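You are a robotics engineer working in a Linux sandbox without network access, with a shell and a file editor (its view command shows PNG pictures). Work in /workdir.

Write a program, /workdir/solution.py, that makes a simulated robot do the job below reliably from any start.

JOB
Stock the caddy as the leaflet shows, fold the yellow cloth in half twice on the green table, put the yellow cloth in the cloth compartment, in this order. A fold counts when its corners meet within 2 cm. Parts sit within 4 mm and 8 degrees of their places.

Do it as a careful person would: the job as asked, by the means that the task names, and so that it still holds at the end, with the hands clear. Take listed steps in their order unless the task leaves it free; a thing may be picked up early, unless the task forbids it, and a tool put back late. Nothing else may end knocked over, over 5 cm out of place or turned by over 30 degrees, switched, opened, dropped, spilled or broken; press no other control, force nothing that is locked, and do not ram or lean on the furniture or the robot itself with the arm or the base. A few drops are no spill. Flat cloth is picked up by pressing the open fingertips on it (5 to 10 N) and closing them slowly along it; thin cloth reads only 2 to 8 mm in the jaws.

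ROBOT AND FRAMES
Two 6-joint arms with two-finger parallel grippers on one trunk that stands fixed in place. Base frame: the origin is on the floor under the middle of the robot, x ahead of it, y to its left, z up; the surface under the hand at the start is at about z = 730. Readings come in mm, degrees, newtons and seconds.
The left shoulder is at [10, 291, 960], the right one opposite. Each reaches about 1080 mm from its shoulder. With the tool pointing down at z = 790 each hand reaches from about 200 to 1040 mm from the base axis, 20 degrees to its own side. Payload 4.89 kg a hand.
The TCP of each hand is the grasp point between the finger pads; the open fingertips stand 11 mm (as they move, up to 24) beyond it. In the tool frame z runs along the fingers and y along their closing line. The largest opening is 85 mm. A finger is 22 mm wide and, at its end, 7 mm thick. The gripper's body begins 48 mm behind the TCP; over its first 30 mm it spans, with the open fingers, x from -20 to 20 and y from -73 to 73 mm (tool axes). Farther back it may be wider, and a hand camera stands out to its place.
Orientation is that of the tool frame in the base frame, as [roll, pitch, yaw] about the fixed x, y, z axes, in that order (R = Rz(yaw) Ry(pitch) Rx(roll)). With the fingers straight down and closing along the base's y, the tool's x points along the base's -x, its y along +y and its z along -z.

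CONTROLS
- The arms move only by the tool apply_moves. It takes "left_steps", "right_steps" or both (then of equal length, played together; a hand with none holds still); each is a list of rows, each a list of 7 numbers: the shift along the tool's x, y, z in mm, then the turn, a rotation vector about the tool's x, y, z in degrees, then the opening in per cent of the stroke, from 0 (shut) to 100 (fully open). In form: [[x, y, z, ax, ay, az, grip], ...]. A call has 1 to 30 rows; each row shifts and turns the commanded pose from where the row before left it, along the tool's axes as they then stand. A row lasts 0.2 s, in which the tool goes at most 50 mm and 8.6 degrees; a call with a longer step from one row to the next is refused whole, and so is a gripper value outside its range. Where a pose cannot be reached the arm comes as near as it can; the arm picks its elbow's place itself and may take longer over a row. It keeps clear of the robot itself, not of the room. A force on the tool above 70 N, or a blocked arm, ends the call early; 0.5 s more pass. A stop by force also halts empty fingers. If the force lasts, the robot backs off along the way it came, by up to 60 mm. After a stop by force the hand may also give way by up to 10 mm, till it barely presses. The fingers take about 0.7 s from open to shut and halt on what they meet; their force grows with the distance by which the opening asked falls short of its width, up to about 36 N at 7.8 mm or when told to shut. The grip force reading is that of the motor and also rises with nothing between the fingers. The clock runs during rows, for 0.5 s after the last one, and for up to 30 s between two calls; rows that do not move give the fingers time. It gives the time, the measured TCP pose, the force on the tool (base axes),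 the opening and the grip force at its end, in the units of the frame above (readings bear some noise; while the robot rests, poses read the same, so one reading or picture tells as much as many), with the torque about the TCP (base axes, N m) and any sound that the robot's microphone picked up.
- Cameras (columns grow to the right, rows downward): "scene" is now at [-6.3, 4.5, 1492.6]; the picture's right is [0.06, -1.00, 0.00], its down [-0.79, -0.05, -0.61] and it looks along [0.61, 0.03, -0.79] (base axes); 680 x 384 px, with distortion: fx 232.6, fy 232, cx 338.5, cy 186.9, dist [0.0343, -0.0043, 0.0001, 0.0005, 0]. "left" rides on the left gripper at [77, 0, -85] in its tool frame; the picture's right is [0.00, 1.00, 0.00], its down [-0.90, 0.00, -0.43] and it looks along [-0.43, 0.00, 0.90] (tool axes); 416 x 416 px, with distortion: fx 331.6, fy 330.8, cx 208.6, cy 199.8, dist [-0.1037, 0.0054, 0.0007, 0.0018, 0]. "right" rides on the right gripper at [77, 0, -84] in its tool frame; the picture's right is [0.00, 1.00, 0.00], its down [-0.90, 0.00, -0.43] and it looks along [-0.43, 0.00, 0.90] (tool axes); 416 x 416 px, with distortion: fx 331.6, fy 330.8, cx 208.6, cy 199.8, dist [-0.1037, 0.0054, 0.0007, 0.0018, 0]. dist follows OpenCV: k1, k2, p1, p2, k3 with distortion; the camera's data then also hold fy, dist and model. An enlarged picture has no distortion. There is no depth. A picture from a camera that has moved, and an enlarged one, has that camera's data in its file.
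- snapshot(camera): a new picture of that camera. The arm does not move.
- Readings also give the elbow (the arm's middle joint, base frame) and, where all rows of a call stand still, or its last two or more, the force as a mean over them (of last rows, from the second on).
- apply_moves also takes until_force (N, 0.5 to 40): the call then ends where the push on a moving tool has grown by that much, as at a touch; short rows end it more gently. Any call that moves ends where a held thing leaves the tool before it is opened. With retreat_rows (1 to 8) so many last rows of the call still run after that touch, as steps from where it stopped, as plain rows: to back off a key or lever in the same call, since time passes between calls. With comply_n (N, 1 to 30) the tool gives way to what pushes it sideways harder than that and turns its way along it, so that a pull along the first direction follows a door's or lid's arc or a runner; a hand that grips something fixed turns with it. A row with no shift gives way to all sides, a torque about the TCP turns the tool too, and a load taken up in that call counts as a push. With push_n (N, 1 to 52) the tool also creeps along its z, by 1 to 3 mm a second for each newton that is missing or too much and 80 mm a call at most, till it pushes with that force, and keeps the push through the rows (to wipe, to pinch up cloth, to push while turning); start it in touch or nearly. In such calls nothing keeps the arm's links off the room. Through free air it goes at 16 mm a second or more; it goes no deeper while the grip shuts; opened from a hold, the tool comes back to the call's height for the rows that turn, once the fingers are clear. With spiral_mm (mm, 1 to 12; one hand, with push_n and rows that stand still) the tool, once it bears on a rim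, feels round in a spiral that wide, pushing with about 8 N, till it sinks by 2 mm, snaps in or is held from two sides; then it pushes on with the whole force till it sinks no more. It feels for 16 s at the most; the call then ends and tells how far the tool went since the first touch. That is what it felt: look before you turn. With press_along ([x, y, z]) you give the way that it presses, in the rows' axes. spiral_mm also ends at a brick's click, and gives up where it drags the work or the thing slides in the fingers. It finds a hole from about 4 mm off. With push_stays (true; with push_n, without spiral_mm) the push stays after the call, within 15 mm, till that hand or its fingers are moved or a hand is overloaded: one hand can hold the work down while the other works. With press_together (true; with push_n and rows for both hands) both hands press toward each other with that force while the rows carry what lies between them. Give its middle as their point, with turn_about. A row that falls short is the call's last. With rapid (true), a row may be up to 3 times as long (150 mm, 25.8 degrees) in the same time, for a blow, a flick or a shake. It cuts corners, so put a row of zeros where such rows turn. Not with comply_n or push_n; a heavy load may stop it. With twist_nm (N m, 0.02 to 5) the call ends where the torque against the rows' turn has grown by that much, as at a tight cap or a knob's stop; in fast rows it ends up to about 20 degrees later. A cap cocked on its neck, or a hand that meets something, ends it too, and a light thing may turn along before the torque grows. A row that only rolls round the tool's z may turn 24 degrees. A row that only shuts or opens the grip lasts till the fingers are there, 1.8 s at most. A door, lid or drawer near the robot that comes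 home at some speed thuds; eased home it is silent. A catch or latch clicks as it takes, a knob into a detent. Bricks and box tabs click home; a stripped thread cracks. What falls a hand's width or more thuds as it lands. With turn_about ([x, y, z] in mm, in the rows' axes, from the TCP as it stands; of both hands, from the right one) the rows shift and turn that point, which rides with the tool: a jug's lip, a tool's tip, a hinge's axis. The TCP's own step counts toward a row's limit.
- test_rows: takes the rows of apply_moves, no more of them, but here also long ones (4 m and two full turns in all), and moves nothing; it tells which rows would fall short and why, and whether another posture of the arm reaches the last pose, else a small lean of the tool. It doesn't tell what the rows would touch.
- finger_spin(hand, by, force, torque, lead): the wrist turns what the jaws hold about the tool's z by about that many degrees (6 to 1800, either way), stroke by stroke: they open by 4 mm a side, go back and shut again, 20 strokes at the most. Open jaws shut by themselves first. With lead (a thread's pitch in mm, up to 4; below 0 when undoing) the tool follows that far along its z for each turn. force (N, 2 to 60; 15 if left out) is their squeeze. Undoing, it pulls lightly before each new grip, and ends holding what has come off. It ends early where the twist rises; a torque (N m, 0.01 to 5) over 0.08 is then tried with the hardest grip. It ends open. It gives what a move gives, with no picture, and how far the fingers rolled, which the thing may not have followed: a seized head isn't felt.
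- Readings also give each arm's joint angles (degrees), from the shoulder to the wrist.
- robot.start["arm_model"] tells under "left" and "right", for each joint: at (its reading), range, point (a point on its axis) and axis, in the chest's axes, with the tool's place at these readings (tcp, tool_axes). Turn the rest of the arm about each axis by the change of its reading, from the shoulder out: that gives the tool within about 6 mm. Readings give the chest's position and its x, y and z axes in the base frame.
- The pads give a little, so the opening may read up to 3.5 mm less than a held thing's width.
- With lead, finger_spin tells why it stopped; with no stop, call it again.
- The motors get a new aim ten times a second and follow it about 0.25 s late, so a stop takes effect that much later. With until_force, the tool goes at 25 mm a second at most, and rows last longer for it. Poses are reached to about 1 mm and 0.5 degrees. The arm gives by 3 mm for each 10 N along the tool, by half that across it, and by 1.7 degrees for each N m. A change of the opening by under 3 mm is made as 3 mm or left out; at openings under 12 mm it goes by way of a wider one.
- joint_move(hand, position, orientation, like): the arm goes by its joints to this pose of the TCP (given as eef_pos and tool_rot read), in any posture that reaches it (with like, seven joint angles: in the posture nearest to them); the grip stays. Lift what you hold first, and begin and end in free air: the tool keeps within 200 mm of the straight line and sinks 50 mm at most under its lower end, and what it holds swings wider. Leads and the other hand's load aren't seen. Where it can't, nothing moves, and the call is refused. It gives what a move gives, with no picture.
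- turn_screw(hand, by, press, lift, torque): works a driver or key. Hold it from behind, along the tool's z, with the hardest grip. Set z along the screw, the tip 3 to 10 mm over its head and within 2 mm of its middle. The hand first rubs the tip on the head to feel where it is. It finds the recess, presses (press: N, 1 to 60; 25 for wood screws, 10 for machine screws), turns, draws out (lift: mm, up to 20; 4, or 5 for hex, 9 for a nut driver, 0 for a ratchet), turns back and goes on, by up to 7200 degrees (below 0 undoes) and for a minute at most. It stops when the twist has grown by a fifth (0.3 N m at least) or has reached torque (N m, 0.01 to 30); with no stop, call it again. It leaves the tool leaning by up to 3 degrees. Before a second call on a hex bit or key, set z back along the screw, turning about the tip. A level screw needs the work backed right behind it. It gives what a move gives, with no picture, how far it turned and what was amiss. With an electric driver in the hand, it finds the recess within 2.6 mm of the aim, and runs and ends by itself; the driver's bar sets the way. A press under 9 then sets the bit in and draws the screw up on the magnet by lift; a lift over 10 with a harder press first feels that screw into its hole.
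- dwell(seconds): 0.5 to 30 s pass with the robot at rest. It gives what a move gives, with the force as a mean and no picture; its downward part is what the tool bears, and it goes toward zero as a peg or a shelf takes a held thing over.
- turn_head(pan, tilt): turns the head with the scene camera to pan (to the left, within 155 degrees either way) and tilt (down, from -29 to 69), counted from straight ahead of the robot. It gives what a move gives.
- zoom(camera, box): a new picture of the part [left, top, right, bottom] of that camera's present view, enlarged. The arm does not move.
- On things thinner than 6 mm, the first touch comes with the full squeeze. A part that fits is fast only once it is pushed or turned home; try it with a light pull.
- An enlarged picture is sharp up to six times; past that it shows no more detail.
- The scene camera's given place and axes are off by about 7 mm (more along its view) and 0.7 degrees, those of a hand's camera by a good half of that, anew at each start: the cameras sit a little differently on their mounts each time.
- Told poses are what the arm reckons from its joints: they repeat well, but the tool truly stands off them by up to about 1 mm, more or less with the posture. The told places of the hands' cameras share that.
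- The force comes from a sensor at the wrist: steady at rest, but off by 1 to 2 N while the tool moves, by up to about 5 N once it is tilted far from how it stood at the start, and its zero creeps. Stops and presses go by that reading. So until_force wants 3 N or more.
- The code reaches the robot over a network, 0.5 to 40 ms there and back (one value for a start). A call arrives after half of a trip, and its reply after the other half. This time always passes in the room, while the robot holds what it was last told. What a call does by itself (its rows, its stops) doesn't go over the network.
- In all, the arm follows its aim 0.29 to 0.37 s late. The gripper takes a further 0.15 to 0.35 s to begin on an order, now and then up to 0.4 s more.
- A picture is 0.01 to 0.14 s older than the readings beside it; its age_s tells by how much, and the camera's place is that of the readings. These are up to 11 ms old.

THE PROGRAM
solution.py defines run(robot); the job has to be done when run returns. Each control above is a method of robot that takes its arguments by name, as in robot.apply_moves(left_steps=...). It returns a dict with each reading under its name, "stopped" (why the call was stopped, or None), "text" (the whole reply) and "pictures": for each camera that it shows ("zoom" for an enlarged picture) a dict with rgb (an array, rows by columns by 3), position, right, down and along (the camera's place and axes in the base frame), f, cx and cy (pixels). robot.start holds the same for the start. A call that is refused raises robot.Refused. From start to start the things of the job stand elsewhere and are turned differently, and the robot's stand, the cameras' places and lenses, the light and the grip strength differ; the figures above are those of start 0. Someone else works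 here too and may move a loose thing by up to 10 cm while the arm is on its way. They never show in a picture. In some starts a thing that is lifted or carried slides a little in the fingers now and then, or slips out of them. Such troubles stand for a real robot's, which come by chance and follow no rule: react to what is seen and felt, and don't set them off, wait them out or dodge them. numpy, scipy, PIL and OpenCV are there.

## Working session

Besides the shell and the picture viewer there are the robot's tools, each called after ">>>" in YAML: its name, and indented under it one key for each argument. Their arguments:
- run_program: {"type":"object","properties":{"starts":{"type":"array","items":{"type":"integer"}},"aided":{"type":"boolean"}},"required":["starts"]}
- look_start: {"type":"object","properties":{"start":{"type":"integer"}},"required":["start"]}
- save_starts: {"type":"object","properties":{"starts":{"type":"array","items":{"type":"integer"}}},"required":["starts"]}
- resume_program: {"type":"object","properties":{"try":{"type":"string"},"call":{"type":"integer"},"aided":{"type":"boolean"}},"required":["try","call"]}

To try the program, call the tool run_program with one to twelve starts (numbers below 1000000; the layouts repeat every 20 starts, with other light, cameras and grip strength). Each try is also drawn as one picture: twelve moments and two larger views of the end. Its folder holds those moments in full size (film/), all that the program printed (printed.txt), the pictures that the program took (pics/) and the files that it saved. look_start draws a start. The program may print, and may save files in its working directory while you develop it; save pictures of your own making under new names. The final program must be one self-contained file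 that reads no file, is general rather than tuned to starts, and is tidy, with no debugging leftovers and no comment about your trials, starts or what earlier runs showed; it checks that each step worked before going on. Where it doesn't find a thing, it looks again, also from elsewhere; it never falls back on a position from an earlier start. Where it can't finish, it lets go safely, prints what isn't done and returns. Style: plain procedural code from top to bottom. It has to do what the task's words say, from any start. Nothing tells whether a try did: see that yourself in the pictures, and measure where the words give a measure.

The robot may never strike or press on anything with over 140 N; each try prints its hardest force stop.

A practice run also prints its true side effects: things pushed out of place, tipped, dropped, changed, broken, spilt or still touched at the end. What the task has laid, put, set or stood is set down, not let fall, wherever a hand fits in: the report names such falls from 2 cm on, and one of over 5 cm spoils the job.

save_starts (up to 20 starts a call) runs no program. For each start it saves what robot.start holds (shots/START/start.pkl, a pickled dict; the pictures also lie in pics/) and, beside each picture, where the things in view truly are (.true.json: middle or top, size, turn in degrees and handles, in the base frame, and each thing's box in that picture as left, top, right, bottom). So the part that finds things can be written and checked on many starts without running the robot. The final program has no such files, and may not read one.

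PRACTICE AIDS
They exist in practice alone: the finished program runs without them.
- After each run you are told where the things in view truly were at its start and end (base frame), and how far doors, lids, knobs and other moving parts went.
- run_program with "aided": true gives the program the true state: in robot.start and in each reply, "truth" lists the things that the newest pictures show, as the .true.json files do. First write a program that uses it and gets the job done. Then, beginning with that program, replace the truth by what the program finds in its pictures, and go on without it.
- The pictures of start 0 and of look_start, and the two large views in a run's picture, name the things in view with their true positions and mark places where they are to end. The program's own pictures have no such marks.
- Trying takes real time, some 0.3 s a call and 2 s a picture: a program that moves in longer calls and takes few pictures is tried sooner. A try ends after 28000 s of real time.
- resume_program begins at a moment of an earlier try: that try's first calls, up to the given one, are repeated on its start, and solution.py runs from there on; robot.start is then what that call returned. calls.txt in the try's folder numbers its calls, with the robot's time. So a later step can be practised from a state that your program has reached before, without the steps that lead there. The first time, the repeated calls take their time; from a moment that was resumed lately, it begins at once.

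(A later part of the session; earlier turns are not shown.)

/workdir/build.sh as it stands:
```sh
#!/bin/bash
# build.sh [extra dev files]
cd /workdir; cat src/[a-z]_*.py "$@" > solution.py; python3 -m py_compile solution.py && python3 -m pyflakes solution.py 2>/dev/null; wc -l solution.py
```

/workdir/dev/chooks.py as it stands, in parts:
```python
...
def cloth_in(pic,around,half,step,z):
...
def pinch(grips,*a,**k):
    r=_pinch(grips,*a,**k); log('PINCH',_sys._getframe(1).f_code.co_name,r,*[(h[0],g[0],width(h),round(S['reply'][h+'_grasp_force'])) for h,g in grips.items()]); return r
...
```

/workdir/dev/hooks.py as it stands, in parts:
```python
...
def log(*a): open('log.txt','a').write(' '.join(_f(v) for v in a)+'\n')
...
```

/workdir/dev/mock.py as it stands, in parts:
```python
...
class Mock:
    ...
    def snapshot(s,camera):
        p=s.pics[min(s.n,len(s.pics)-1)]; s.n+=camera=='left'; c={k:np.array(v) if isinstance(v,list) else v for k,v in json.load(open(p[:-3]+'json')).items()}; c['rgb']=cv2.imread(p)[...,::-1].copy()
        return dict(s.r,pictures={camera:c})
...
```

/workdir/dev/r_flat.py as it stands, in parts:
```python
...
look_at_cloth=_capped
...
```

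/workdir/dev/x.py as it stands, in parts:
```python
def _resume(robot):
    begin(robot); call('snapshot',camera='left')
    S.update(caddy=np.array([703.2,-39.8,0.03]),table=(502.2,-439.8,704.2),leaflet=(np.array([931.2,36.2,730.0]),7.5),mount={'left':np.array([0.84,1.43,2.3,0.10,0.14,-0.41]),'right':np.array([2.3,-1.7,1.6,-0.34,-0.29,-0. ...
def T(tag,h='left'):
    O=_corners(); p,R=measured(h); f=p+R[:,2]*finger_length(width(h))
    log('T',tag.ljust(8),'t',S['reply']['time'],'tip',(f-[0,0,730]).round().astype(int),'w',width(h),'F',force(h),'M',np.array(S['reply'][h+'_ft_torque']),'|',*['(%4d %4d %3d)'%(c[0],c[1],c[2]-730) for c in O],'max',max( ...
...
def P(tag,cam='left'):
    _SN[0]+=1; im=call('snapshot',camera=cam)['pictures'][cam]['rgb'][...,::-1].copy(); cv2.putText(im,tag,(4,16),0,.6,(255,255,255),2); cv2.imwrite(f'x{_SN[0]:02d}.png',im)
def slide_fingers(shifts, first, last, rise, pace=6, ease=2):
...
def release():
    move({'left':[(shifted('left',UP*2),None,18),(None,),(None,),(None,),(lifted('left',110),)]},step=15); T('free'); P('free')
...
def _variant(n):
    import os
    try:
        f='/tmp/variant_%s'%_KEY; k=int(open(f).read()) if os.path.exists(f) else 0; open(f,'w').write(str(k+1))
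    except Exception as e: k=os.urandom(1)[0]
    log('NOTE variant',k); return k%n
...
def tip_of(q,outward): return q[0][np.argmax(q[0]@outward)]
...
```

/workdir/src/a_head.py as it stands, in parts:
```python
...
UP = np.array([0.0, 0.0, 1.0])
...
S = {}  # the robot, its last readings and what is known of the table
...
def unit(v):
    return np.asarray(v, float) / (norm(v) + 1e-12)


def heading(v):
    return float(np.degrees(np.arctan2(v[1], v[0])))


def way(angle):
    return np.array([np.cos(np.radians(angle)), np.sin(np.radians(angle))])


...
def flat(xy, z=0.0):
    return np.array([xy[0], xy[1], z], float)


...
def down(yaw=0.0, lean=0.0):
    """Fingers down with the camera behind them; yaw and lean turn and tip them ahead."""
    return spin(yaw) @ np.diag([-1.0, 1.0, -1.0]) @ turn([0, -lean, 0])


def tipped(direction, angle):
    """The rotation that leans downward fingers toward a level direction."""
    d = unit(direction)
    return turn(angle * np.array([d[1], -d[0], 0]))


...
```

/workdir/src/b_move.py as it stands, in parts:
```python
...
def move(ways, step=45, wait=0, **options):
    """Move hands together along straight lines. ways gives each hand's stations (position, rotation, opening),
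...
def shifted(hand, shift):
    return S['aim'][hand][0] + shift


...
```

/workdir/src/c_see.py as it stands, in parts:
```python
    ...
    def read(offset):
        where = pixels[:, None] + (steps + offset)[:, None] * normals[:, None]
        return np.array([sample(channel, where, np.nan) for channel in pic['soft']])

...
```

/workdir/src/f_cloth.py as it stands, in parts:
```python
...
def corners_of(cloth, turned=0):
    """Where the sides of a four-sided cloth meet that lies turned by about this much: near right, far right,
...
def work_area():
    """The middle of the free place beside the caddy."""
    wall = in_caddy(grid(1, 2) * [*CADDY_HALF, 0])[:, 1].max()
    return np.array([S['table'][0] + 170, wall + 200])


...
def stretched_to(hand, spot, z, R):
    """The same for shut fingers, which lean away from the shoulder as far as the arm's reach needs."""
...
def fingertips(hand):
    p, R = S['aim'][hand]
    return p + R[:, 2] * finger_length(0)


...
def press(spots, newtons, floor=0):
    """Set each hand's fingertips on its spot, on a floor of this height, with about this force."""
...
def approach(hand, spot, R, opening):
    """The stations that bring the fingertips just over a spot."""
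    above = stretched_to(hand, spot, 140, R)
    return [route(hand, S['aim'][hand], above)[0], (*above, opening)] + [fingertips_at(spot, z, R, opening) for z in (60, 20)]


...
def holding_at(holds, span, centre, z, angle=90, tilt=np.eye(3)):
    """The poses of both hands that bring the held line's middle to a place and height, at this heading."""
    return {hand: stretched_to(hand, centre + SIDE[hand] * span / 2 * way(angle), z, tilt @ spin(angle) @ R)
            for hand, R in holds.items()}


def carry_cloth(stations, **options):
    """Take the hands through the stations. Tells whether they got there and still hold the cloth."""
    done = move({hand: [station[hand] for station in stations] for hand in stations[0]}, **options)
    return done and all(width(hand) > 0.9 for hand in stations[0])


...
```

View /workdir/pics/m.png

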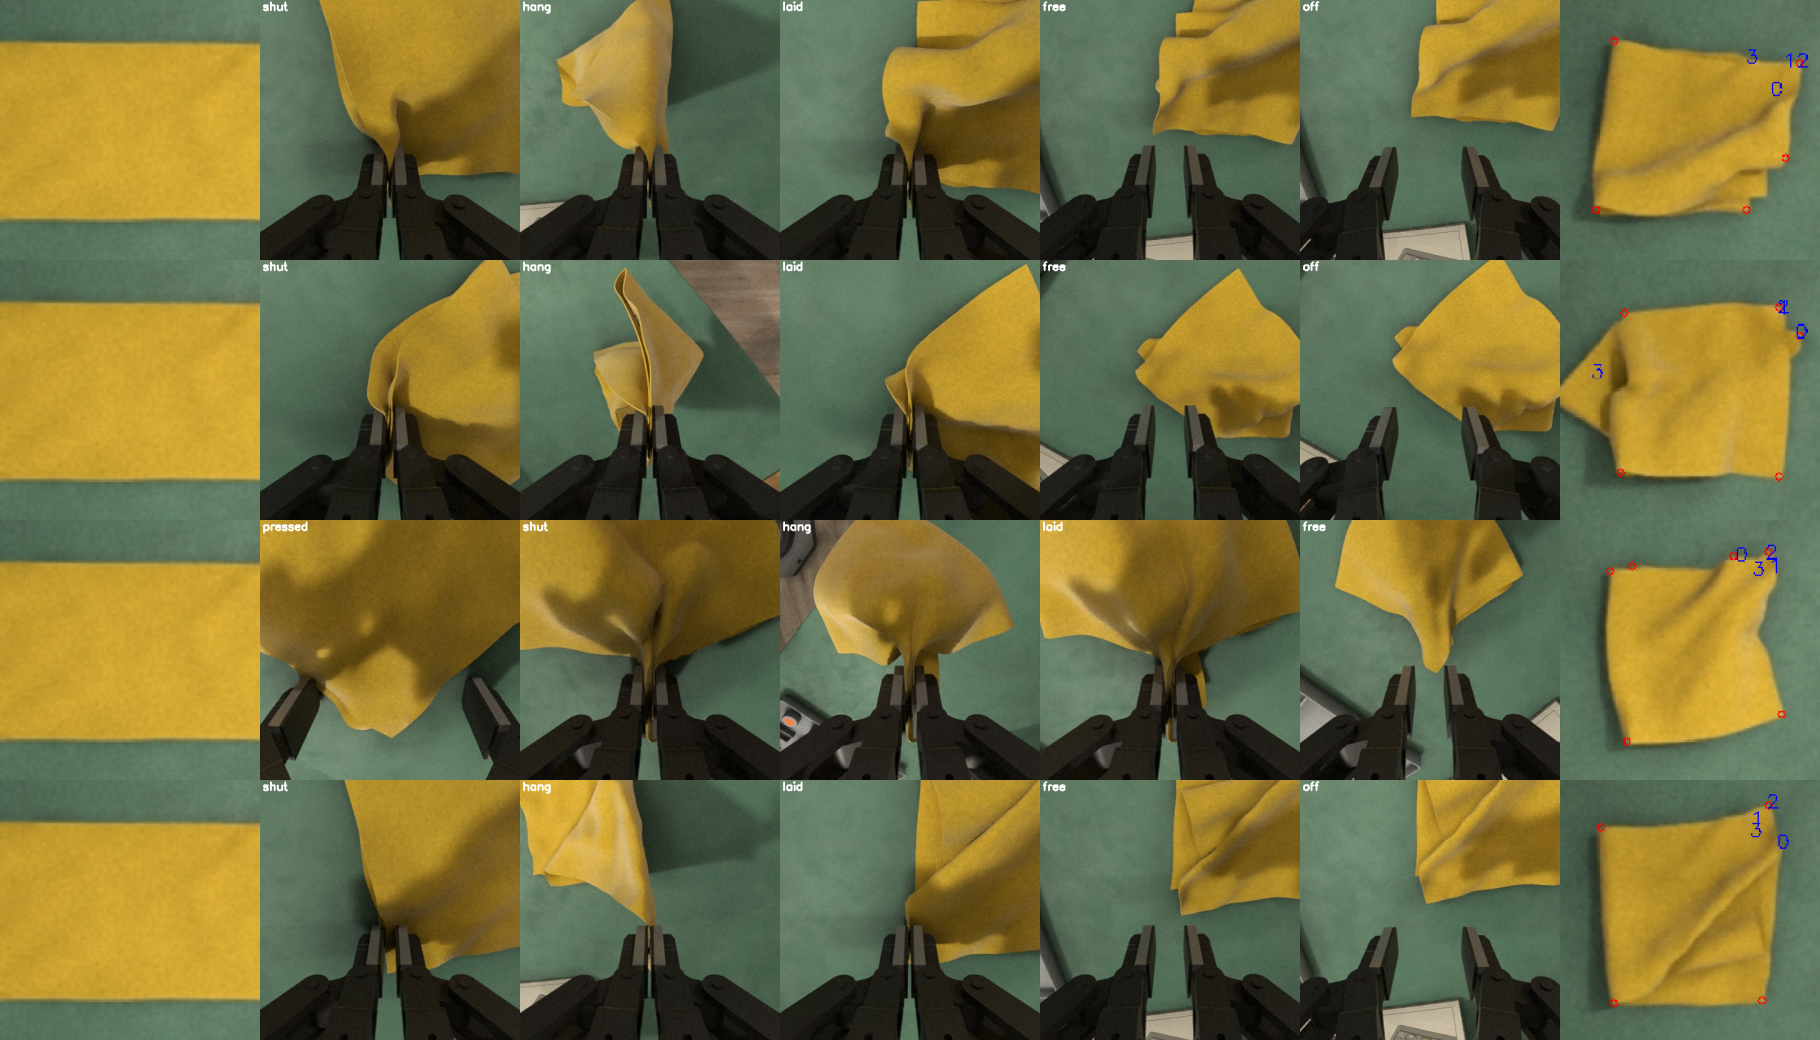

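```bash
cd /workdir; cat >> dev/x.py <<'E'
def fold2_b(strip,off=66,opening=64,N=20,sweep=0,L=105):
    c=corners_of(strip); angle=heading(c[2]-c[1]); spot=(c[1]+c[2])/2+off*way(angle+90)
    start=np.array([S['table'][0]+170,work_area()[1]-110]); holds={'left':down(-90)}; ahead=way(90)
    pinch({'left':(spot,down(angle-90),(0,0))},opening,N,5); T('pinch2')
    carry_cloth([holding_at(holds,0,spot,175,angle),holding_at(holds,0,start,175)],step=30,wait=3); T('hang2')
    path=[(0,L+55,0),(30,L+27,0),(90+sweep,L,0),(135+sweep,L*.8,0),(175+sweep,L*.55,10),(210+sweep,L*.3,26),(232+sweep,12,40)]
    carry_cloth([holding_at(holds,0,start+s*ahead,z,90,tipped(-ahead,l)) for s,z,l in path[:3]],step=18); T('swept')
    carry_cloth([holding_at(holds,0,start+s*ahead,z,90,tipped(-ahead,l)) for s,z,l in path[3:]],step=18,wait=1); T('laid2')
    back=flat(ahead)*(20+opening/2)
    move({'left':[(shifted('left',UP*4),None,14),(None,),(None,),(shifted('left',back+UP*24),),(shifted('left',back+UP*120),)]},step=20); T('free2')
E
cat > dev/x1.py <<'E'
_KEY='d'
def run(robot):
    _resume(robot); W=work_area()
    strip=cloth_in(snapshot('left'),W,330,1,4); v=_variant(4); T('start')
    fold2_b(strip,*[(66,64),(40,64),(66,84,20,0,95),(66,64,20,70)][v]); q=look_at_cloth(W+[0,50],8)
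E
./build.sh dev/hooks.py dev/chooks.py dev/x.py dev/x1.py; rm -f /tmp/variant_d; python3 dev/tx.py 110,110 2>&1 | tail -5; rm -f /tmp/variant_d; cat dev/tx.py dev/hooks.py dev/chooks.py dev/r_flat.py
```

```text
1736 solution.py
T laid2    t 16.3 tip [672 375 12] w 2 F [0.00 0.00 0.00] M [0.00 0.00 0.00] | ( 654  287   1) ( 688  223   0) ( 808  166   1) ( 713  296   3) max 196
T free2    t 19.0 tip [672 427 132] w 14.0 F [0.00 0.00 0.00] M [0.00 0.00 0.00] | ( 654  287   1) ( 688  223   0) ( 808  166   1) ( 713  296   3) max
LOOK 2 module t 21.3 open 0.49 sides [133.3 270.0 135.3 269.7] miss [0.84 -2.5 -2.7 0.38] gaps (72 133 161 60 196 77)


# dry-run of the built solution.py on the mock with canned pictures
import sys; sys.path.insert(0,'/workdir/dev'); from mock import *
os.makedirs('/tmp/mock',exist_ok=True); os.chdir('/tmp/mock'); open('log.txt','w'); G={}; exec(open('/workdir/solution.py').read(),G)
m=Mock(5,[f'/workdir/runs/025_start5/pics/{k}_left.png' for k in sys.argv[1].split(',')]); m.r['truth']=m.T
G['run'](m); print(''.join(l[:150]+'\n' for l in open('log.txt') if l.startswith(('T ','NOTE','LOOK'))))

# ======== development hooks
import sys as _sys, pickle as _pk, time as _tm
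_T={}; _PICS=[]
def _f(v):
    if isinstance(v,(tuple,list)): return '('+' '.join(_f(x) for x in v)+')'
    if isinstance(v,np.ndarray):
        if v.shape==(3,3): return 'R'+_f(Rotation.from_matrix(v).as_euler('xyz',degrees=True))
        return '['+' '.join(_f(x) for x in v)+']' if v.size<13 else f'<{v.shape}>'
    if isinstance(v,(float,np.floating)): return f'{v:.2f}' if abs(v)<1.5 else f'{v:.1f}'
    if isinstance(v,dict): return '{}'
    return str(v)
def log(*a): open('log.txt','a').write(' '.join(_f(v) for v in a)+'\n')
_call=call; _N=[0]
def call(control,**kw):
    r=_call(control,**kw); _N[0]+=1
    f=_sys._getframe(1); st=[]
    while f and len(st)<3:
        if f.f_code.co_name not in('move','go','w','<lambda>','call'): st.append(f'{f.f_code.co_name}:{f.f_lineno}')
        f=f.f_back
    hs=[h for h in HANDS if h+'_steps' in kw]
    log(f'#{_N[0]}',r.get('time'),control[:4],st[0],*[(h[0],np.array(r[h+'_eef_pos']),'F',np.array(r[h+'_ft_force']),'w',r[h+'_width'],'gf',round(r[h+'_grasp_force'])) for h in hs],*(['STOP',r['stopped'][15:80]] if r.get('stopped') else []))
    ex=[l for l in r.get('text','').split('\n') if l.strip() and not l.startswith(('left','right','chest','head','time','truth','scene','zoom'))]
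    ex=[l for l in ex if not l.startswith('stopped')]
    if ex and control=='apply_moves': log('     TEXT',' | '.join(ex)[:200])
    for t in r.get('truth') or []:
        n=t['name'].replace('orange ',''); o=_T.get(n)
        if 'centre' in t and n!='yellow cloth' and 'shirt' not in n and o and (norm(np.subtract(o['centre'],t['centre']))>1.5 or abs(o.get('tilt',0)-t.get('tilt',0))>1): log('     TRUTH',n,np.array(t['centre']),'tilt',t.get('tilt'),'yaw',t.get('yaw'),'was',np.array(o['centre']))
        _T[n]=t
    return r
def _wrap(n,show=lambda a,r:r):
    g=globals()[n]
    def w(*a,**k):
        r=g(*a,**k); log('   ',n,*[x for x in a if isinstance(x,str)],'->',show(a,r)); return r
    globals()[n]=w
def _err(a,r):
    t=_T.get(a[1]); return (r[1],'err',middle(a[1],r[0])-t['centre']) if t else r
def _held(a,r):
    t=_T.get(a[1]); _PICS.append(({k:v for k,v in a[0].items() if k in('rgb','position','right','down','along','f','fy','cx','cy','dist')},a[1],a[2],measured('right'),S['caddy'],t)); _pk.dump(_PICS,open('held.pkl','wb'))
    return (r[1],'d',r[0][0]-a[2][0],r[0][1]-a[2][1],'err',middle(a[1],held_pose(r[0]))-t['centre'] if t else 0)
for _n in('fit_mount','fit_caddy','upside_down','seated','parts_from_hand','table_bounds','find_leaflet'): _wrap(_n)
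_wrap('fit_resting',_err); _wrap('plan_grasp',lambda a,r:(r[0],round(heading(r[1][1][:,1])-90),r[2])); _wrap('likeness',lambda a,r:r) if 0 else 0

_lk=likeness
def likeness(pic,name,pose,shifts):
    r=_lk(pic,name,pose,shifts)
    if len(shifts)==1: log('    likeness',name,r)
    return r

# ======== cloth hooks
_ci=cloth_in; _K=[0]; _TAG=['']
def _corners():
    t=_T.get('yellow cloth'); return np.array(t['own_corners']) if t else None
def _gaps():
    O=_corners(); return [int(round(norm(O[i]-O[j]))) for i,j in((0,1),(1,2),(2,3),(3,0),(0,2),(1,3))] if O is not None else None
def cloth_in(pic,around,half,step,z):
    c=_ci(pic,around,half,step,z)
    if step==1 and c:
        _K[0]+=1; m=c[1].mean(0).round(); pts=flat(m,TABLE+z)+grid(230,1).reshape(461,461,3)[::-1,::-1]
        u=project(pic,pts).astype(np.float32); im=np.ascontiguousarray(cv2.remap(pic['rgb'],u[...,0],u[...,1],cv2.INTER_LINEAR)[...,::-1])
        px=lambda q:(int(230-(q[1]-m[1])),int(230-(q[0]-m[0])))
        for q in tips(c): cv2.circle(im,px(q),3,(0,0,255),1)
        O=_corners()
        for i,q in enumerate(O if O is not None else []): cv2.putText(im,str(i),(px(q)[0]-4,px(q)[1]+4),0,0.5,(255,0,0),1)
        who=(_sys._getframe(2).f_back or _sys._getframe(2)).f_code.co_name[:7].strip('<>')
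        cv2.imwrite(f'top{_K[0]:02d}_{who}.png',im)
        C=corners_of(c,-48 if abs(openness(c)-.5)<.06 and S.get('flat') else 0)
        log('LOOK',_K[0],who,'t',S['reply']['time'],'open',openness(c),'sides',sides_of(C),'miss',missing(c,C),'gaps',_gaps())
        _PICS.append((who,c[0].astype(np.float32),O,S['table'],S['caddy'],_N[0])); _pk.dump(_PICS,open('looks.pkl','wb'))
    return c
_pinch=pinch
def pinch(grips,*a,**k):
    r=_pinch(grips,*a,**k); log('PINCH',_sys._getframe(1).f_code.co_name,r,*[(h[0],g[0],width(h),round(S['reply'][h+'_grasp_force'])) for h,g in grips.items()]); return r
def _stocked():
    for n in PARTS: S['parts'][n]=holder_pose(n); S['stocked'].append(n)
def _rel(): 
    O=_corners(); return (O-O.mean(0)).round().astype(int).tolist()
_lac=look_at_cloth
def _capped(*a):
    if S['reply']['time']>430 and not S.get('flat'): raise RuntimeError('dev cap')
    return _lac(*a)
look_at_cloth=_capped
_lf=lies_flat
def lies_flat(c,a): return _lf(c,a) or (S['reply']['time']>340 and four_sided(c) and sides_of(corners_of(c)).min()>245)
_call2=call
def call(control,**kw):
    r=_call2(control,**kw); f=_sys._getframe(2).f_code.co_name
    if control=='apply_moves' and f not in('press','look_down','go') and _corners() is not None:
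        log('TRACE',_N[0],r['time'],f,*[measured(h)[0]+measured(h)[1][:,2]*24 for h in HANDS],*_corners(),*[width(h) for h in HANDS])
    return r
_pe=pinch_tips
def pinch_tips(g,d): log('NOTE edge',d,['ridge' if norm(x[2])<1 else 'tip' for x in g.values()]); return _pe(g,d)
_sq=square_up
def square_up(C): log('NOTE square',skew(C),_gaps()); _sq(C); log('NOTE squared',_gaps())
def _paths(h,sweep):
    L=h-6; old=[(s*(L+47),z,l) for s,z,l in [(0.9,L+26,0),(0.72,L-14,0),(0.22,38,21),(0,12,35)]]
    return [laying_down(h,sweep),old,laying_down(h,sweep)]
def run(robot):
    begin(robot); survey(); _stocked(); v=int(robot.start['left_eef_pos'][0]*10)%12
    S['wipe']=(18,24)[v%2]; S['pace']=(18,36)[v//2%2]; S['inset']=(18,28)[v//6]; S['plow']=44; log('NOTE variant',v,'wipe',S['wipe'],'pace',S['pace'],'inset',S['inset'])
    W=work_area()
    try: C=spread(look_at_cloth())
    except RuntimeError as e: log('NOTE',e); return
    S['flat']=True; log('FLAT',S['reply']['time'],_gaps(),skew(C))
    fold(C,44,W+[-72,0],132,22); strip=look_at_cloth(W,4); log('FOLD1',S['reply']['time'],_gaps())
    fold(corners_of(strip,-48),68,W+[-110,-8],90,60); quarter=look_at_cloth(W,8); log('FOLD2',S['reply']['time'],_gaps(),_rel())
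    for k in (3,4):
        S['plow']=(32,44)[(k+v)%2]; h=133-S['plow']+32
        shift_folded(quarter,W+[-120,-17],90,[(b,z,-l*.5) for b,z,l in laying_down(h,60)]); quarter=look_at_cloth(W,8); log('FOLD%d'%k,S['plow'],S['reply']['time'],_gaps(),_rel())
        if S['reply']['time']>440: break
    S['plow']=(44,32)[v//3%2]; h=133-S['plow']+32; rim=v%3>0
    path=[(160,h+30,0),(160,h+8,0),(110,h+4,0),(66,h-28,0),(30,52,-12),(0,14,-20)] if rim else [(120,h+26,0),(116,h+2,0),(62,h-8,0),(28,h-38,0),(6,46,-12),(0,14,-20)]
    shift_folded(quarter,in_caddy([19,-9,0])[:2],S['caddy'][2]+90,path); look_at_cloth(in_caddy(COMPARTMENT)[:2],14)
    log('STOW',rim,S['plow'],S['reply']['time'],_gaps(),_rel(),_corners().mean(0)-in_caddy(COMPARTMENT))
```

>>> resume_program:
  try: "025_start5"
  call: 86
  aided: true

```text
start 5: the program ran to its end; ended at 238 s after 12 calls; force stops 0; side effects: none; picture: runs/041_start5/film.png
truly, at the start (base frame, mm): contact spray can middle [603.0, -238.0, 778.0], turned -55.0 degrees; screen cleaner middle [935.0, -224.0, 775.0], turned 111.0 degrees; dusting brush middle [939.0, -348.0, 768.0], turned -150.0 degrees; solder dispenser middle [886.0, -276.0, 761.0], turned -124.0 degrees; heat paste middle [729.0, -316.0, 749.0], turned -25.0 degrees; orange tape roll middle [640.0, -322.0, 739.0], turned 114.0 degrees; fuse pack middle [712.0, -202.0, 745.0], turned -67.0 degrees; yellow cloth middle [738.0, 242.0, 749.0], its own corners [[654.0, 287.0, 731.0], [688.0, 223.0, 730.0], [808.0, 166.0, 731.0], [713.0, 296.0, 733.0]], 22% lying open; green table top [848.0, 127.0, 730.0], turned -90.0 degrees; cloth compartment top [769.0, -40.0, 736.0], turned -90.0 degrees; grey caddy middle [703.0, -40.0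, 744.0], turned -90.0 degrees
truly, at the end (base frame, mm): contact spray can middle [603.0, -238.0, 778.0], turned -55.0 degrees; screen cleaner middle [935.0, -224.0, 775.0], turned 111.0 degrees; dusting brush middle [939.0, -348.0, 768.0], turned -150.0 degrees; solder dispenser middle [886.0, -276.0, 761.0], turned -124.0 degrees; heat paste middle [729.0, -316.0, 749.0], turned -25.0 degrees; orange tape roll middle [640.0, -322.0, 739.0], turned 114.0 degrees; fuse pack middle [712.0, -202.0, 745.0], turned -67.0 degrees; yellow cloth middle [673.0, 330.0, 734.0], its own corners [[727.0, 251.0, 731.0], [744.0, 272.0, 731.0], [746.0, 268.0, 737.0], [731.0, 272.0, 731.0]], 27% lying open; green table top [848.0, 127.0, 730.0], turned -90.0 degrees; cloth compartment top [769.0, -40.0, 736.0], turned -90.0 degrees; grey caddy middle [703.0, -40.0, 744.0], turned -90.0 degrees
```

>>> resume_program:
  try: "025_start5"
  call: 86
  aided: true

```text
start 5: the program ran to its end; ended at 242 s after 12 calls; force stops 0; side effects: none; picture: runs/042_start5/film.png
truly, at the start (base frame, mm): contact spray can middle [603.0, -238.0, 778.0], turned -55.0 degrees; screen cleaner middle [935.0, -224.0, 775.0], turned 111.0 degrees; dusting brush middle [939.0, -348.0, 768.0], turned -150.0 degrees; solder dispenser middle [886.0, -276.0, 761.0], turned -124.0 degrees; heat paste middle [729.0, -316.0, 749.0], turned -25.0 degrees; orange tape roll middle [640.0, -322.0, 739.0], turned 114.0 degrees; fuse pack middle [712.0, -202.0, 745.0], turned -67.0 degrees; yellow cloth middle [738.0, 242.0, 749.0], its own corners [[654.0, 287.0, 731.0], [688.0, 223.0, 730.0], [808.0, 166.0, 731.0], [713.0, 296.0, 733.0]], 22% lying open; green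 table top [848.0, 127.0, 730.0], turned -90.0 degrees; cloth compartment top [769.0, -40.0, 736.0], turned -90.0 degrees; grey caddy middle [703.0, -40.0, 744.0], turned -90.0 degrees
truly, at the end (base frame, mm): contact spray can middle [603.0, -238.0, 778.0], turned -55.0 degrees; screen cleaner middle [935.0, -224.0, 775.0], turned 111.0 degrees; dusting brush middle [939.0, -348.0, 768.0], turned -150.0 degrees; solder dispenser middle [886.0, -276.0, 761.0], turned -124.0 degrees; heat paste middle [729.0, -316.0, 749.0], turned -25.0 degrees; orange tape roll middle [640.0, -322.0, 739.0], turned 114.0 degrees; fuse pack middle [712.0, -202.0, 745.0], turned -67.0 degrees; yellow cloth middle [654.0, 323.0, 738.0], its own corners [[718.0, 240.0, 731.0], [716.0, 266.0, 733.0], [733.0, 276.0, 734.0], [711.0, 273.0, 731.0]], 26% lying open; green table top [848.0, 127.0, 730.0], turned -90.0 degrees; cloth compartment top [769.0, -40.0, 736.0], turned -90.0 degrees; grey caddy middle [703.0, -40.0, 744.0], turned -90.0 degrees
```

>>> resume_program:
  try: "025_start5"
  call: 86
  aided: true

```text
start 5: the program ran to its end; ended at 241 s after 13 calls; force stops 0; side effects: none; picture: runs/043_start5/film.png
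truly, at the start (base frame, mm): contact spray can middle [603.0, -238.0, 778.0], turned -55.0 degrees; screen cleaner middle [935.0, -224.0, 775.0], turned 111.0 degrees; dusting brush middle [939.0, -348.0, 768.0], turned -150.0 degrees; solder dispenser middle [886.0, -276.0, 761.0], turned -124.0 degrees; heat paste middle [729.0, -316.0, 749.0], turned -25.0 degrees; orange tape roll middle [640.0, -322.0, 739.0], turned 114.0 degrees; fuse pack middle [712.0, -202.0, 745.0], turned -67.0 degrees; yellow cloth middle [738.0, 242.0, 749.0], its own corners [[654.0, 287.0, 731.0], [688.0, 223.0, 730.0], [808.0, 166.0, 731.0], [713.0, 296.0, 733.0]], 22% lying open; green table top [848.0, 127.0, 730.0], turned -90.0 degrees; cloth compartment top [769.0, -40.0, 736.0], turned -90.0 degrees; grey caddy middle [703.0, -40.0, 744.0], turned -90.0 degrees
truly, at the end (base frame, mm): contact spray can middle [603.0, -238.0, 778.0], turned -55.0 degrees; screen cleaner middle [935.0, -224.0, 775.0], turned 111.0 degrees; dusting brush middle [939.0, -348.0, 768.0], turned -150.0 degrees; solder dispenser middle [886.0, -276.0, 761.0], turned -124.0 degrees; heat paste middle [729.0, -316.0, 749.0], turned -25.0 degrees; orange tape roll middle [640.0, -322.0, 739.0], turned 114.0 degrees; fuse pack middle [712.0, -202.0, 745.0], turned -67.0 degrees; yellow cloth middle [675.0, 339.0, 735.0], its own corners [[736.0, 269.0, 731.0], [740.0, 273.0, 734.0], [747.0, 282.0, 736.0], [735.0, 287.0, 731.0]], 25% lying open; green table top [848.0, 127.0, 730.0], turned -90.0 degrees; cloth compartment top [769.0, -40.0, 736.0], turned -90.0 degrees; grey caddy middle [703.0, -40.0, 744.0], turned -90.0 degrees
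```

>>> resume_program:
  try: "025_start5"
  call: 86
  aided: true

```text
start 5: the program ran to its end; ended at 243 s after 12 calls; force stops 0; side effects: none; picture: runs/044_start5/film.png
truly, at the start (base frame, mm): contact spray can middle [603.0, -238.0, 778.0], turned -55.0 degrees; screen cleaner middle [935.0, -224.0, 775.0], turned 111.0 degrees; dusting brush middle [939.0, -348.0, 768.0], turned -150.0 degrees; solder dispenser middle [886.0, -276.0, 761.0], turned -124.0 degrees; heat paste middle [729.0, -316.0, 749.0], turned -25.0 degrees; orange tape roll middle [640.0, -322.0, 739.0], turned 114.0 degrees; fuse pack middle [712.0, -202.0, 745.0], turned -67.0 degrees; yellow cloth middle [738.0, 242.0, 749.0], its own corners [[654.0, 287.0, 731.0], [688.0, 223.0, 730.0], [808.0, 166.0, 731.0], [713.0, 296.0, 733.0]], 22% lying open; green table top [848.0, 127.0, 730.0], turned -90.0 degrees; cloth compartment top [769.0, -40.0, 736.0], turned -90.0 degrees; grey caddy middle [703.0, -40.0, 744.0], turned -90.0 degrees
truly, at the end (base frame, mm): contact spray can middle [603.0, -238.0, 778.0], turned -55.0 degrees; screen cleaner middle [935.0, -224.0, 775.0], turned 111.0 degrees; dusting brush middle [939.0, -348.0, 768.0], turned -150.0 degrees; solder dispenser middle [886.0, -276.0, 761.0], turned -124.0 degrees; heat paste middle [729.0, -316.0, 749.0], turned -25.0 degrees; orange tape roll middle [640.0, -322.0, 739.0], turned 114.0 degrees; fuse pack middle [712.0, -202.0, 745.0], turned -67.0 degrees; yellow cloth middle [672.0, 398.0, 734.0], its own corners [[720.0, 314.0, 731.0], [738.0, 338.0, 731.0], [743.0, 338.0, 737.0], [730.0, 336.0, 731.0]], 27% lying open; green table top [848.0, 127.0, 730.0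], turned -90.0 degrees; cloth compartment top [769.0, -40.0, 736.0], turned -90.0 degrees; grey caddy middle [703.0, -40.0, 744.0], turned -90.0 degrees
```

```bash
cd /workdir; cat > xm.sh <<'E'
#!/bin/bash
# xm.sh RUN... : logs + one row per run
cd /workdir; for r in "$@"; do d=$(ls -d runs/${r}_* | head -1); echo == $r; grep "^T \|^NOTE var\|^LOOK\|STOP" $d/log.txt | sed 's/ F \[.*\] | / | /' | cut -c1-170; tail -3 $d/printed.txt; done
python3 - "$@" <<'P'
import sys,glob,cv2,numpy as np
rows=[]
for r in sys.argv[1:]:
    d=glob.glob(f'runs/{r}_*')[0]
    fs=sorted(glob.glob(d+'/x*.png'))+sorted(glob.glob(d+'/top*.png'))[1:]
    rows.append([cv2.resize(cv2.imread(f)[120:340,120:340] if 'top' in f else cv2.imread(f),(280,280),interpolation=cv2.INTER_AREA) for f in fs])
if max(map(len,rows))<2: rows=[sum(rows,[])]
rows=[np.hstack(r) for r in rows]; W=max(r.shape[1] for r in rows)
cv2.imwrite('pics/m.png',np.vstack([np.pad(r,((0,0),(0,W-r.shape[1]),(0,0))) for r in rows]))
P
E
chmod +x xm.sh; ./xm.sh 041 042 043 044
```

```text
== 041
LOOK 1 _run_co t 211.0 open 0.50 sides [134.5 272.1 136.3 272.5] miss [1.11 -2.3 -2.8 0.42] gaps (274 8 272 10 281 265)
NOTE variant 0
T start    t 211.0 tip [697 254 380] w 85.2 | ( 700  395   6) ( 703  121   1) ( 705  114   5) ( 703  386   4) max 281 open 0.50
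T pinch2   t 223.1 tip [638 253 5] w 5.6 | ( 696  378   6) ( 704  143   1) ( 708  142   3) ( 698  365   5) max 236 open 0.41
T hang2    t 226.4 tip [672 143 175] w 2.4 | ( 714  172  46) ( 739  147  69) ( 744  142  67) ( 719  168  62) max 47 open 0.08
T swept    t 228.7 tip [672 233 105] w 2.4 | ( 720  202   1) ( 737  196   5) ( 743  190   5) ( 719  225   1) max 43 open 0.12
T laid2    t 231.8 tip [673 375 12] w 2.4 | ( 727  251   1) ( 744  271   1) ( 746  268   7) ( 731  272   1) max 26 open 0.26
T free2    t 234.7 tip [672 427 131] w 13.6 | ( 727  251   1) ( 744  272   1) ( 746  268   7) ( 731  272   1) max 27 open 0.27
LOOK 2 module t 237.9 open 0.26 sides [143.9 147.4 129.5 136.8] miss [6.5 9.1 1.26 1.6] gaps (27 7 17 21 26 13)
== 042
LOOK 1 _run_co t 211.0 open 0.50 sides [134.5 272.1 136.3 272.5] miss [1.11 -2.3 -2.8 0.41] gaps (274 8 272 10 281 265)
NOTE variant 1
T start    t 211.0 tip [697 254 380] w 85.2 | ( 700  395   6) ( 703  121   1) ( 705  114   5) ( 703  386   4) max 281 open 0.50
T pinch2   t 227.3 tip [664 252 1] w 2.8 | ( 707  379   6) ( 712  146   1) ( 719  150   3) ( 710  355   5) max 233 open 0.43
T hang2    t 230.6 tip [672 143 175] w 2.8 | ( 722  164  40) ( 716  140  65) ( 733  125  75) ( 718  158  71) max 54 open 0.10
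T swept    t 232.9 tip [672 233 105] w 2.8 | ( 723  181   1) ( 716  184  16) ( 732  196  13) ( 706  244   3) max 65 open 0.13
T laid2    t 236.0 tip [673 376 12] w 2.8 | ( 719  240   1) ( 716  266   3) ( 734  275   3) ( 711  273   1) max 38 open 0.25
T free2    t 238.9 tip [672 427 131] w 13.6 | ( 718  240   1) ( 716  266   3) ( 733  276   4) ( 711  273   1) max 39 open 0.26
LOOK 2 module t 242.2 open 0.26 sides [136.5 177.5 131.7 123.0] miss [-2.7 15.3 5.2 4.1] gaps (26 20 22 34 39 9)
== 043
LOOK 1 _run_co t 211.0 open 0.50 sides [134.5 272.1 136.3 272.5] miss [1.11 -2.3 -2.8 0.42] gaps (274 8 272 10 281 265)
NOTE variant 2
T start    t 211.0 tip [697 254 380] w 85.2 | ( 700  395   6) ( 703  121   1) ( 705  114   5) ( 703  386   4) max 281 open 0.50
T pinch2   t 225.3 tip [638 253 4] w 6.0 | ( 699  365   7) ( 704  151   1) ( 710  155   3) ( 700  351   5) max 214 open 0.37
T hang2    t 228.6 tip [671 144 166] w 2.8 | ( 733  160  56) ( 726  117  61) ( 730   99  74) ( 731  160  70) max 64 open 0.08
T swept    t 230.8 tip [671 233 95] w 2.8 | ( 736  206   1) ( 739  203   1) ( 742  194   9) ( 731  235   2) max 43 open 0.10
T laid2    t 233.9 tip [672 376 13] w 2.8 | ( 736  269   1) ( 740  273   4) ( 747  283   6) ( 735  287   1) max 18 open 0.22
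T free2    t 237.0 tip [671 437 132] w 14.0 | ( 736  269   1) ( 740  273   4) ( 747  282   6) ( 735  287   1) max 18 open 0.25
LOOK 2 module t 240.5 open 0.24 sides [137.2 137.9 130.0 128.0] miss [6.5 4.3 4.5 1.13] gaps (6 12 14 18 18 15)
== 044
LOOK 1 _run_co t 211.0 open 0.50 sides [134.5 272.1 136.3 272.5] miss [1.11 -2.3 -2.8 0.41] gaps (274 8 272 10 281 265)
NOTE variant 3
T start    t 211.0 tip [697 254 380] w 85.2 | ( 700  395   6) ( 703  121   1) ( 705  114   5) ( 703  386   4) max 281 open 0.50
T pinch2   t 227.0 tip [637 253 1] w 2.8 | ( 698  374   6) ( 705  146   1) ( 709  146   4) ( 699  361   5) max 228 open 0.40
T hang2    t 230.3 tip [672 144 175] w 2.8 | ( 720  157  44) ( 737  125  69) ( 741  117  70) ( 728  152  62) max 52 open 0.08
T swept    t 233.4 tip [672 303 105] w 2.8 | ( 724  251   1) ( 740  277   3) ( 745  269   5) ( 730  278   2) max 31 open 0.10
T laid2    t 236.5 tip [672 445 12] w 2.8 | ( 720  314   1) ( 739  338   1) ( 743  338   6) ( 730  336   1) max 34 open 0.26
T free2    t 239.4 tip [672 497 131] w 13.6 | ( 720  314   1) ( 738  338   1) ( 743  338   7) ( 730  336   1) max 34 open 0.27
LOOK 2 module t 242.9 open 0.26 sides [139.5 154.8 131.9 135.5] miss [3.6 10.5 2.2 1.6] gaps (30 8 14 24 34 8)
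```

View /workdir/pics/m.png

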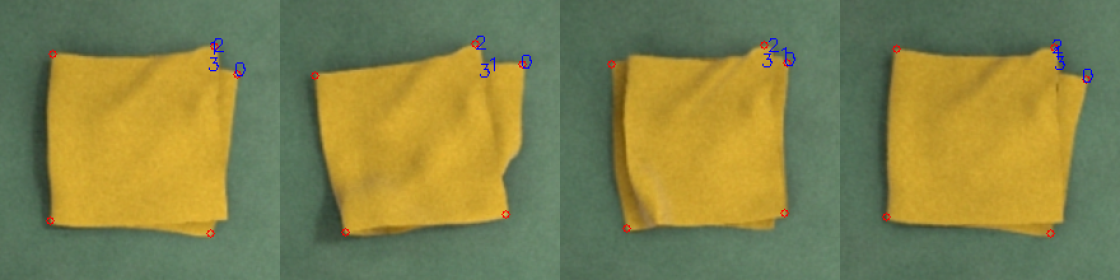

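```bash
cd /workdir; python3 - <<'P'
s=open('dev/x.py').read()
s=s.replace("def fold2_b(strip,off=66,opening=64,N=20,sweep=0,L=105):","def fold2_b(strip,off=66,opening=64,N=20,sweep=0,L=105,pace=5):").replace("""(0,0))},opening,N,5); T('pinch2')
    carry_cloth([holding_at(holds,0,spot,175""","""(0,0))},opening,N,pace); T('pinch2')
    carry_cloth([holding_at(holds,0,spot,175""")
s+='''
def squeeze(tip,inward,depth=30,yaw=None):
    spot=tip+depth*inward; R=down(heading(inward)-180 if yaw is None else yaw)
    move({'left':approach('left',spot,R,84)},wait=1); press({'left':spot},8); slide_fingers({'left':0*inward},84,0,0,pace=9,ease=1); T('squeezed')
def relay(ahead,end,L,sweep):
    R=down(heading(S['aim']['left'][1][:,1])-90); f=fingertips('left')[:2]; st=lambda p,z:{'left':stretched_to('left',p,z,R)}
    path=[(L+sweep+60,L+25),(L+sweep+35,L),(L+20,L-18),(0.45*L,0.42*L),(0,8)]
    carry_cloth([st(f+s*ahead,z) for s,z in((0,12),(0.3*L,0.6*L),(0.8*L,L+25))]+[st(end+path[0][0]*ahead,L+25)],step=25,wait=4); T('hang'); P('hang')
    carry_cloth([st(end+b*ahead,z) for b,z in path[1:]],step=18,wait=1); T('laid')
'''
open('dev/x.py','w').write(s)
P
cat > dev/x1.py <<'E'
_KEY='e'
def run(robot):
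    _resume(robot); W=work_area()
    strip=cloth_in(snapshot('left'),W,330,1,4); v=_variant(3); T('start')
    fold2_b(strip,*[(66,84,20,0,95,14),(66,64,28,0,105,13),(55,84,30,0,95,9)][v]); q=look_at_cloth(W+[0,50],8); c=corners_of(q)
    diag=unit(unit(c[0]-c[3])+unit(c[2]-c[3])); squeeze(tip_of(q,-diag),diag,28)
    relay(diag,W+[-80,170],165,(0,60,0)[v]); release(); q=look_at_cloth(W+[-20,110],8)
E
./build.sh dev/hooks.py dev/chooks.py dev/x.py dev/x1.py; rm -f /tmp/variant_e; python3 dev/tx.py 110,121,121,121,121,121 2>&1 | tail -8; rm -f /tmp/variant_e
```

```text
1747 solution.py

T squeezed t 33.7 tip [618 306 11] w 2 F [0.00 0.00 0.00] M [0.00 0.00 0.00] | ( 654  287   1) ( 688  223   0) ( 808  166   1) ( 713  296   3) max 196
T hang     t 37.8 tip [762 276 190] w 2 F [0.00 0.00 0.00] M [0.00 0.00 0.00] | ( 654  287   1) ( 688  223   0) ( 808  166   1) ( 713  296   3) max 19
T laid     t 42.1 tip [592 423 8] w 2 F [0.00 0.00 0.00] M [0.00 0.00 0.00] | ( 654  287   1) ( 688  223   0) ( 808  166   1) ( 713  296   3) max 196 
T free     t 44.6 tip [592 423 86] w 18.0 F [0.00 0.00 0.00] M [0.00 0.00 0.00] | ( 654  287   1) ( 688  223   0) ( 808  166   1) ( 713  296   3) max 
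LOOK 3 module t 49.5 open 0.24 sides [131.9 146.8 131.6 128.6] miss [3.2 4.9 4.8 4.1] gaps (72 133 161 60 196 77)
```

>>> resume_program:
  try: "025_start5"
  call: 86
  aided: true

```text
start 5: the program ran to its end; ended at 275 s after 24 calls; force stops 0; side effects: none; picture: runs/045_start5/film.png
truly, at the start (base frame, mm): contact spray can middle [603.0, -238.0, 778.0], turned -55.0 degrees; screen cleaner middle [935.0, -224.0, 775.0], turned 111.0 degrees; dusting brush middle [939.0, -348.0, 768.0], turned -150.0 degrees; solder dispenser middle [886.0, -276.0, 761.0], turned -124.0 degrees; heat paste middle [729.0, -316.0, 749.0], turned -25.0 degrees; orange tape roll middle [640.0, -322.0, 739.0], turned 114.0 degrees; fuse pack middle [712.0, -202.0, 745.0], turned -67.0 degrees; yellow cloth middle [738.0, 242.0, 749.0], its own corners [[654.0, 287.0, 731.0], [688.0, 223.0, 730.0], [808.0, 166.0, 731.0], [713.0, 296.0, 733.0]], 22% lying open; green table top [848.0, 127.0, 730.0], turned -90.0 degrees; cloth compartment top [769.0, -40.0, 736.0], turned -90.0 degrees; grey caddy middle [703.0, -40.0, 744.0], turned -90.0 degrees
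truly, at the end (base frame, mm): contact spray can middle [603.0, -238.0, 778.0], turned -55.0 degrees; screen cleaner middle [935.0, -224.0, 775.0], turned 111.0 degrees; dusting brush middle [939.0, -348.0, 768.0], turned -150.0 degrees; solder dispenser middle [886.0, -276.0, 761.0], turned -124.0 degrees; heat paste middle [729.0, -316.0, 749.0], turned -25.0 degrees; orange tape roll middle [640.0, -322.0, 739.0], turned 114.0 degrees; fuse pack middle [712.0, -202.0, 745.0], turned -67.0 degrees; yellow cloth middle [564.0, 460.0, 746.0], its own corners [[596.0, 389.0, 731.0], [606.0, 380.0, 731.0], [620.0, 381.0, 733.0], [580.0, 463.0, 731.0]], 22% lying open; green table top [848.0, 127.0, 730.0], turned -90.0 degrees; cloth compartment top [769.0, -40.0, 736.0], turned -90.0 degrees; grey caddy middle [703.0, -40.0, 744.0], turned -90.0 degrees
```

>>> resume_program:
  try: "025_start5"
  call: 86
  aided: true

```text
start 5: the program ran to its end; ended at 281 s after 26 calls; force stops 0; side effects: none; picture: runs/046_start5/film.png
truly, at the start (base frame, mm): contact spray can middle [603.0, -238.0, 778.0], turned -55.0 degrees; screen cleaner middle [935.0, -224.0, 775.0], turned 111.0 degrees; dusting brush middle [939.0, -348.0, 768.0], turned -150.0 degrees; solder dispenser middle [886.0, -276.0, 761.0], turned -124.0 degrees; heat paste middle [729.0, -316.0, 749.0], turned -25.0 degrees; orange tape roll middle [640.0, -322.0, 739.0], turned 114.0 degrees; fuse pack middle [712.0, -202.0, 745.0], turned -67.0 degrees; yellow cloth middle [738.0, 242.0, 749.0], its own corners [[654.0, 287.0, 731.0], [688.0, 223.0, 730.0], [808.0, 166.0, 731.0], [713.0, 296.0, 733.0]], 22% lying open; green table top [848.0, 127.0, 730.0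], turned -90.0 degrees; cloth compartment top [769.0, -40.0, 736.0], turned -90.0 degrees; grey caddy middle [703.0, -40.0, 744.0], turned -90.0 degrees
truly, at the end (base frame, mm): contact spray can middle [603.0, -238.0, 778.0], turned -55.0 degrees; screen cleaner middle [935.0, -224.0, 775.0], turned 111.0 degrees; dusting brush middle [939.0, -348.0, 768.0], turned -150.0 degrees; solder dispenser middle [886.0, -276.0, 761.0], turned -124.0 degrees; heat paste middle [729.0, -316.0, 749.0], turned -25.0 degrees; orange tape roll middle [640.0, -322.0, 739.0], turned 114.0 degrees; fuse pack middle [712.0, -202.0, 745.0], turned -67.0 degrees; yellow cloth middle [679.0, 332.0, 737.0], its own corners [[622.0, 339.0, 731.0], [794.0, 241.0, 731.0], [796.0, 242.0, 734.0], [657.0, 364.0, 731.0]], 40% lying open; green table top [848.0, 127.0, 730.0], turned -90.0 degrees; cloth compartment top [769.0, -40.0, 736.0], turned -90.0 degrees; grey caddy middle [703.0, -40.0, 744.0], turned -90.0 degrees
```

>>> resume_program:
  try: "025_start5"
  call: 86
  aided: true

```text
start 5: the program ran to its end; ended at 291 s after 25 calls; force stops 0; side effects: none; picture: runs/047_start5/film.png
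truly, at the start (base frame, mm): contact spray can middle [603.0, -238.0, 778.0], turned -55.0 degrees; screen cleaner middle [935.0, -224.0, 775.0], turned 111.0 degrees; dusting brush middle [939.0, -348.0, 768.0], turned -150.0 degrees; solder dispenser middle [886.0, -276.0, 761.0], turned -124.0 degrees; heat paste middle [729.0, -316.0, 749.0], turned -25.0 degrees; orange tape roll middle [640.0, -322.0, 739.0], turned 114.0 degrees; fuse pack middle [712.0, -202.0, 745.0], turned -67.0 degrees; yellow cloth middle [738.0, 242.0, 749.0], its own corners [[654.0, 287.0, 731.0], [688.0, 223.0, 730.0], [808.0, 166.0, 731.0], [713.0, 296.0, 733.0]], 22% lying open; green table top [848.0, 127.0, 730.0], turned -90.0 degrees; cloth compartment top [769.0, -40.0, 736.0], turned -90.0 degrees; grey caddy middle [703.0, -40.0, 744.0], turned -90.0 degrees
truly, at the end (base frame, mm): contact spray can middle [603.0, -238.0, 778.0], turned -55.0 degrees; screen cleaner middle [935.0, -224.0, 775.0], turned 111.0 degrees; dusting brush middle [939.0, -348.0, 768.0], turned -150.0 degrees; solder dispenser middle [886.0, -276.0, 761.0], turned -124.0 degrees; heat paste middle [729.0, -316.0, 749.0], turned -25.0 degrees; orange tape roll middle [640.0, -322.0, 739.0], turned 114.0 degrees; fuse pack middle [712.0, -202.0, 745.0], turned -67.0 degrees; yellow cloth middle [667.0, 327.0, 743.0], its own corners [[635.0, 375.0, 731.0], [736.0, 204.0, 745.0], [738.0, 193.0, 743.0], [664.0, 379.0, 731.0]], 24% lying open; green table top [848.0, 127.0, 730.0], turned -90.0 degrees; cloth compartment top [769.0, -40.0, 736.0], turned -90.0 degrees; grey caddy middle [703.0, -40.0, 744.0], turned -90.0 degrees
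```

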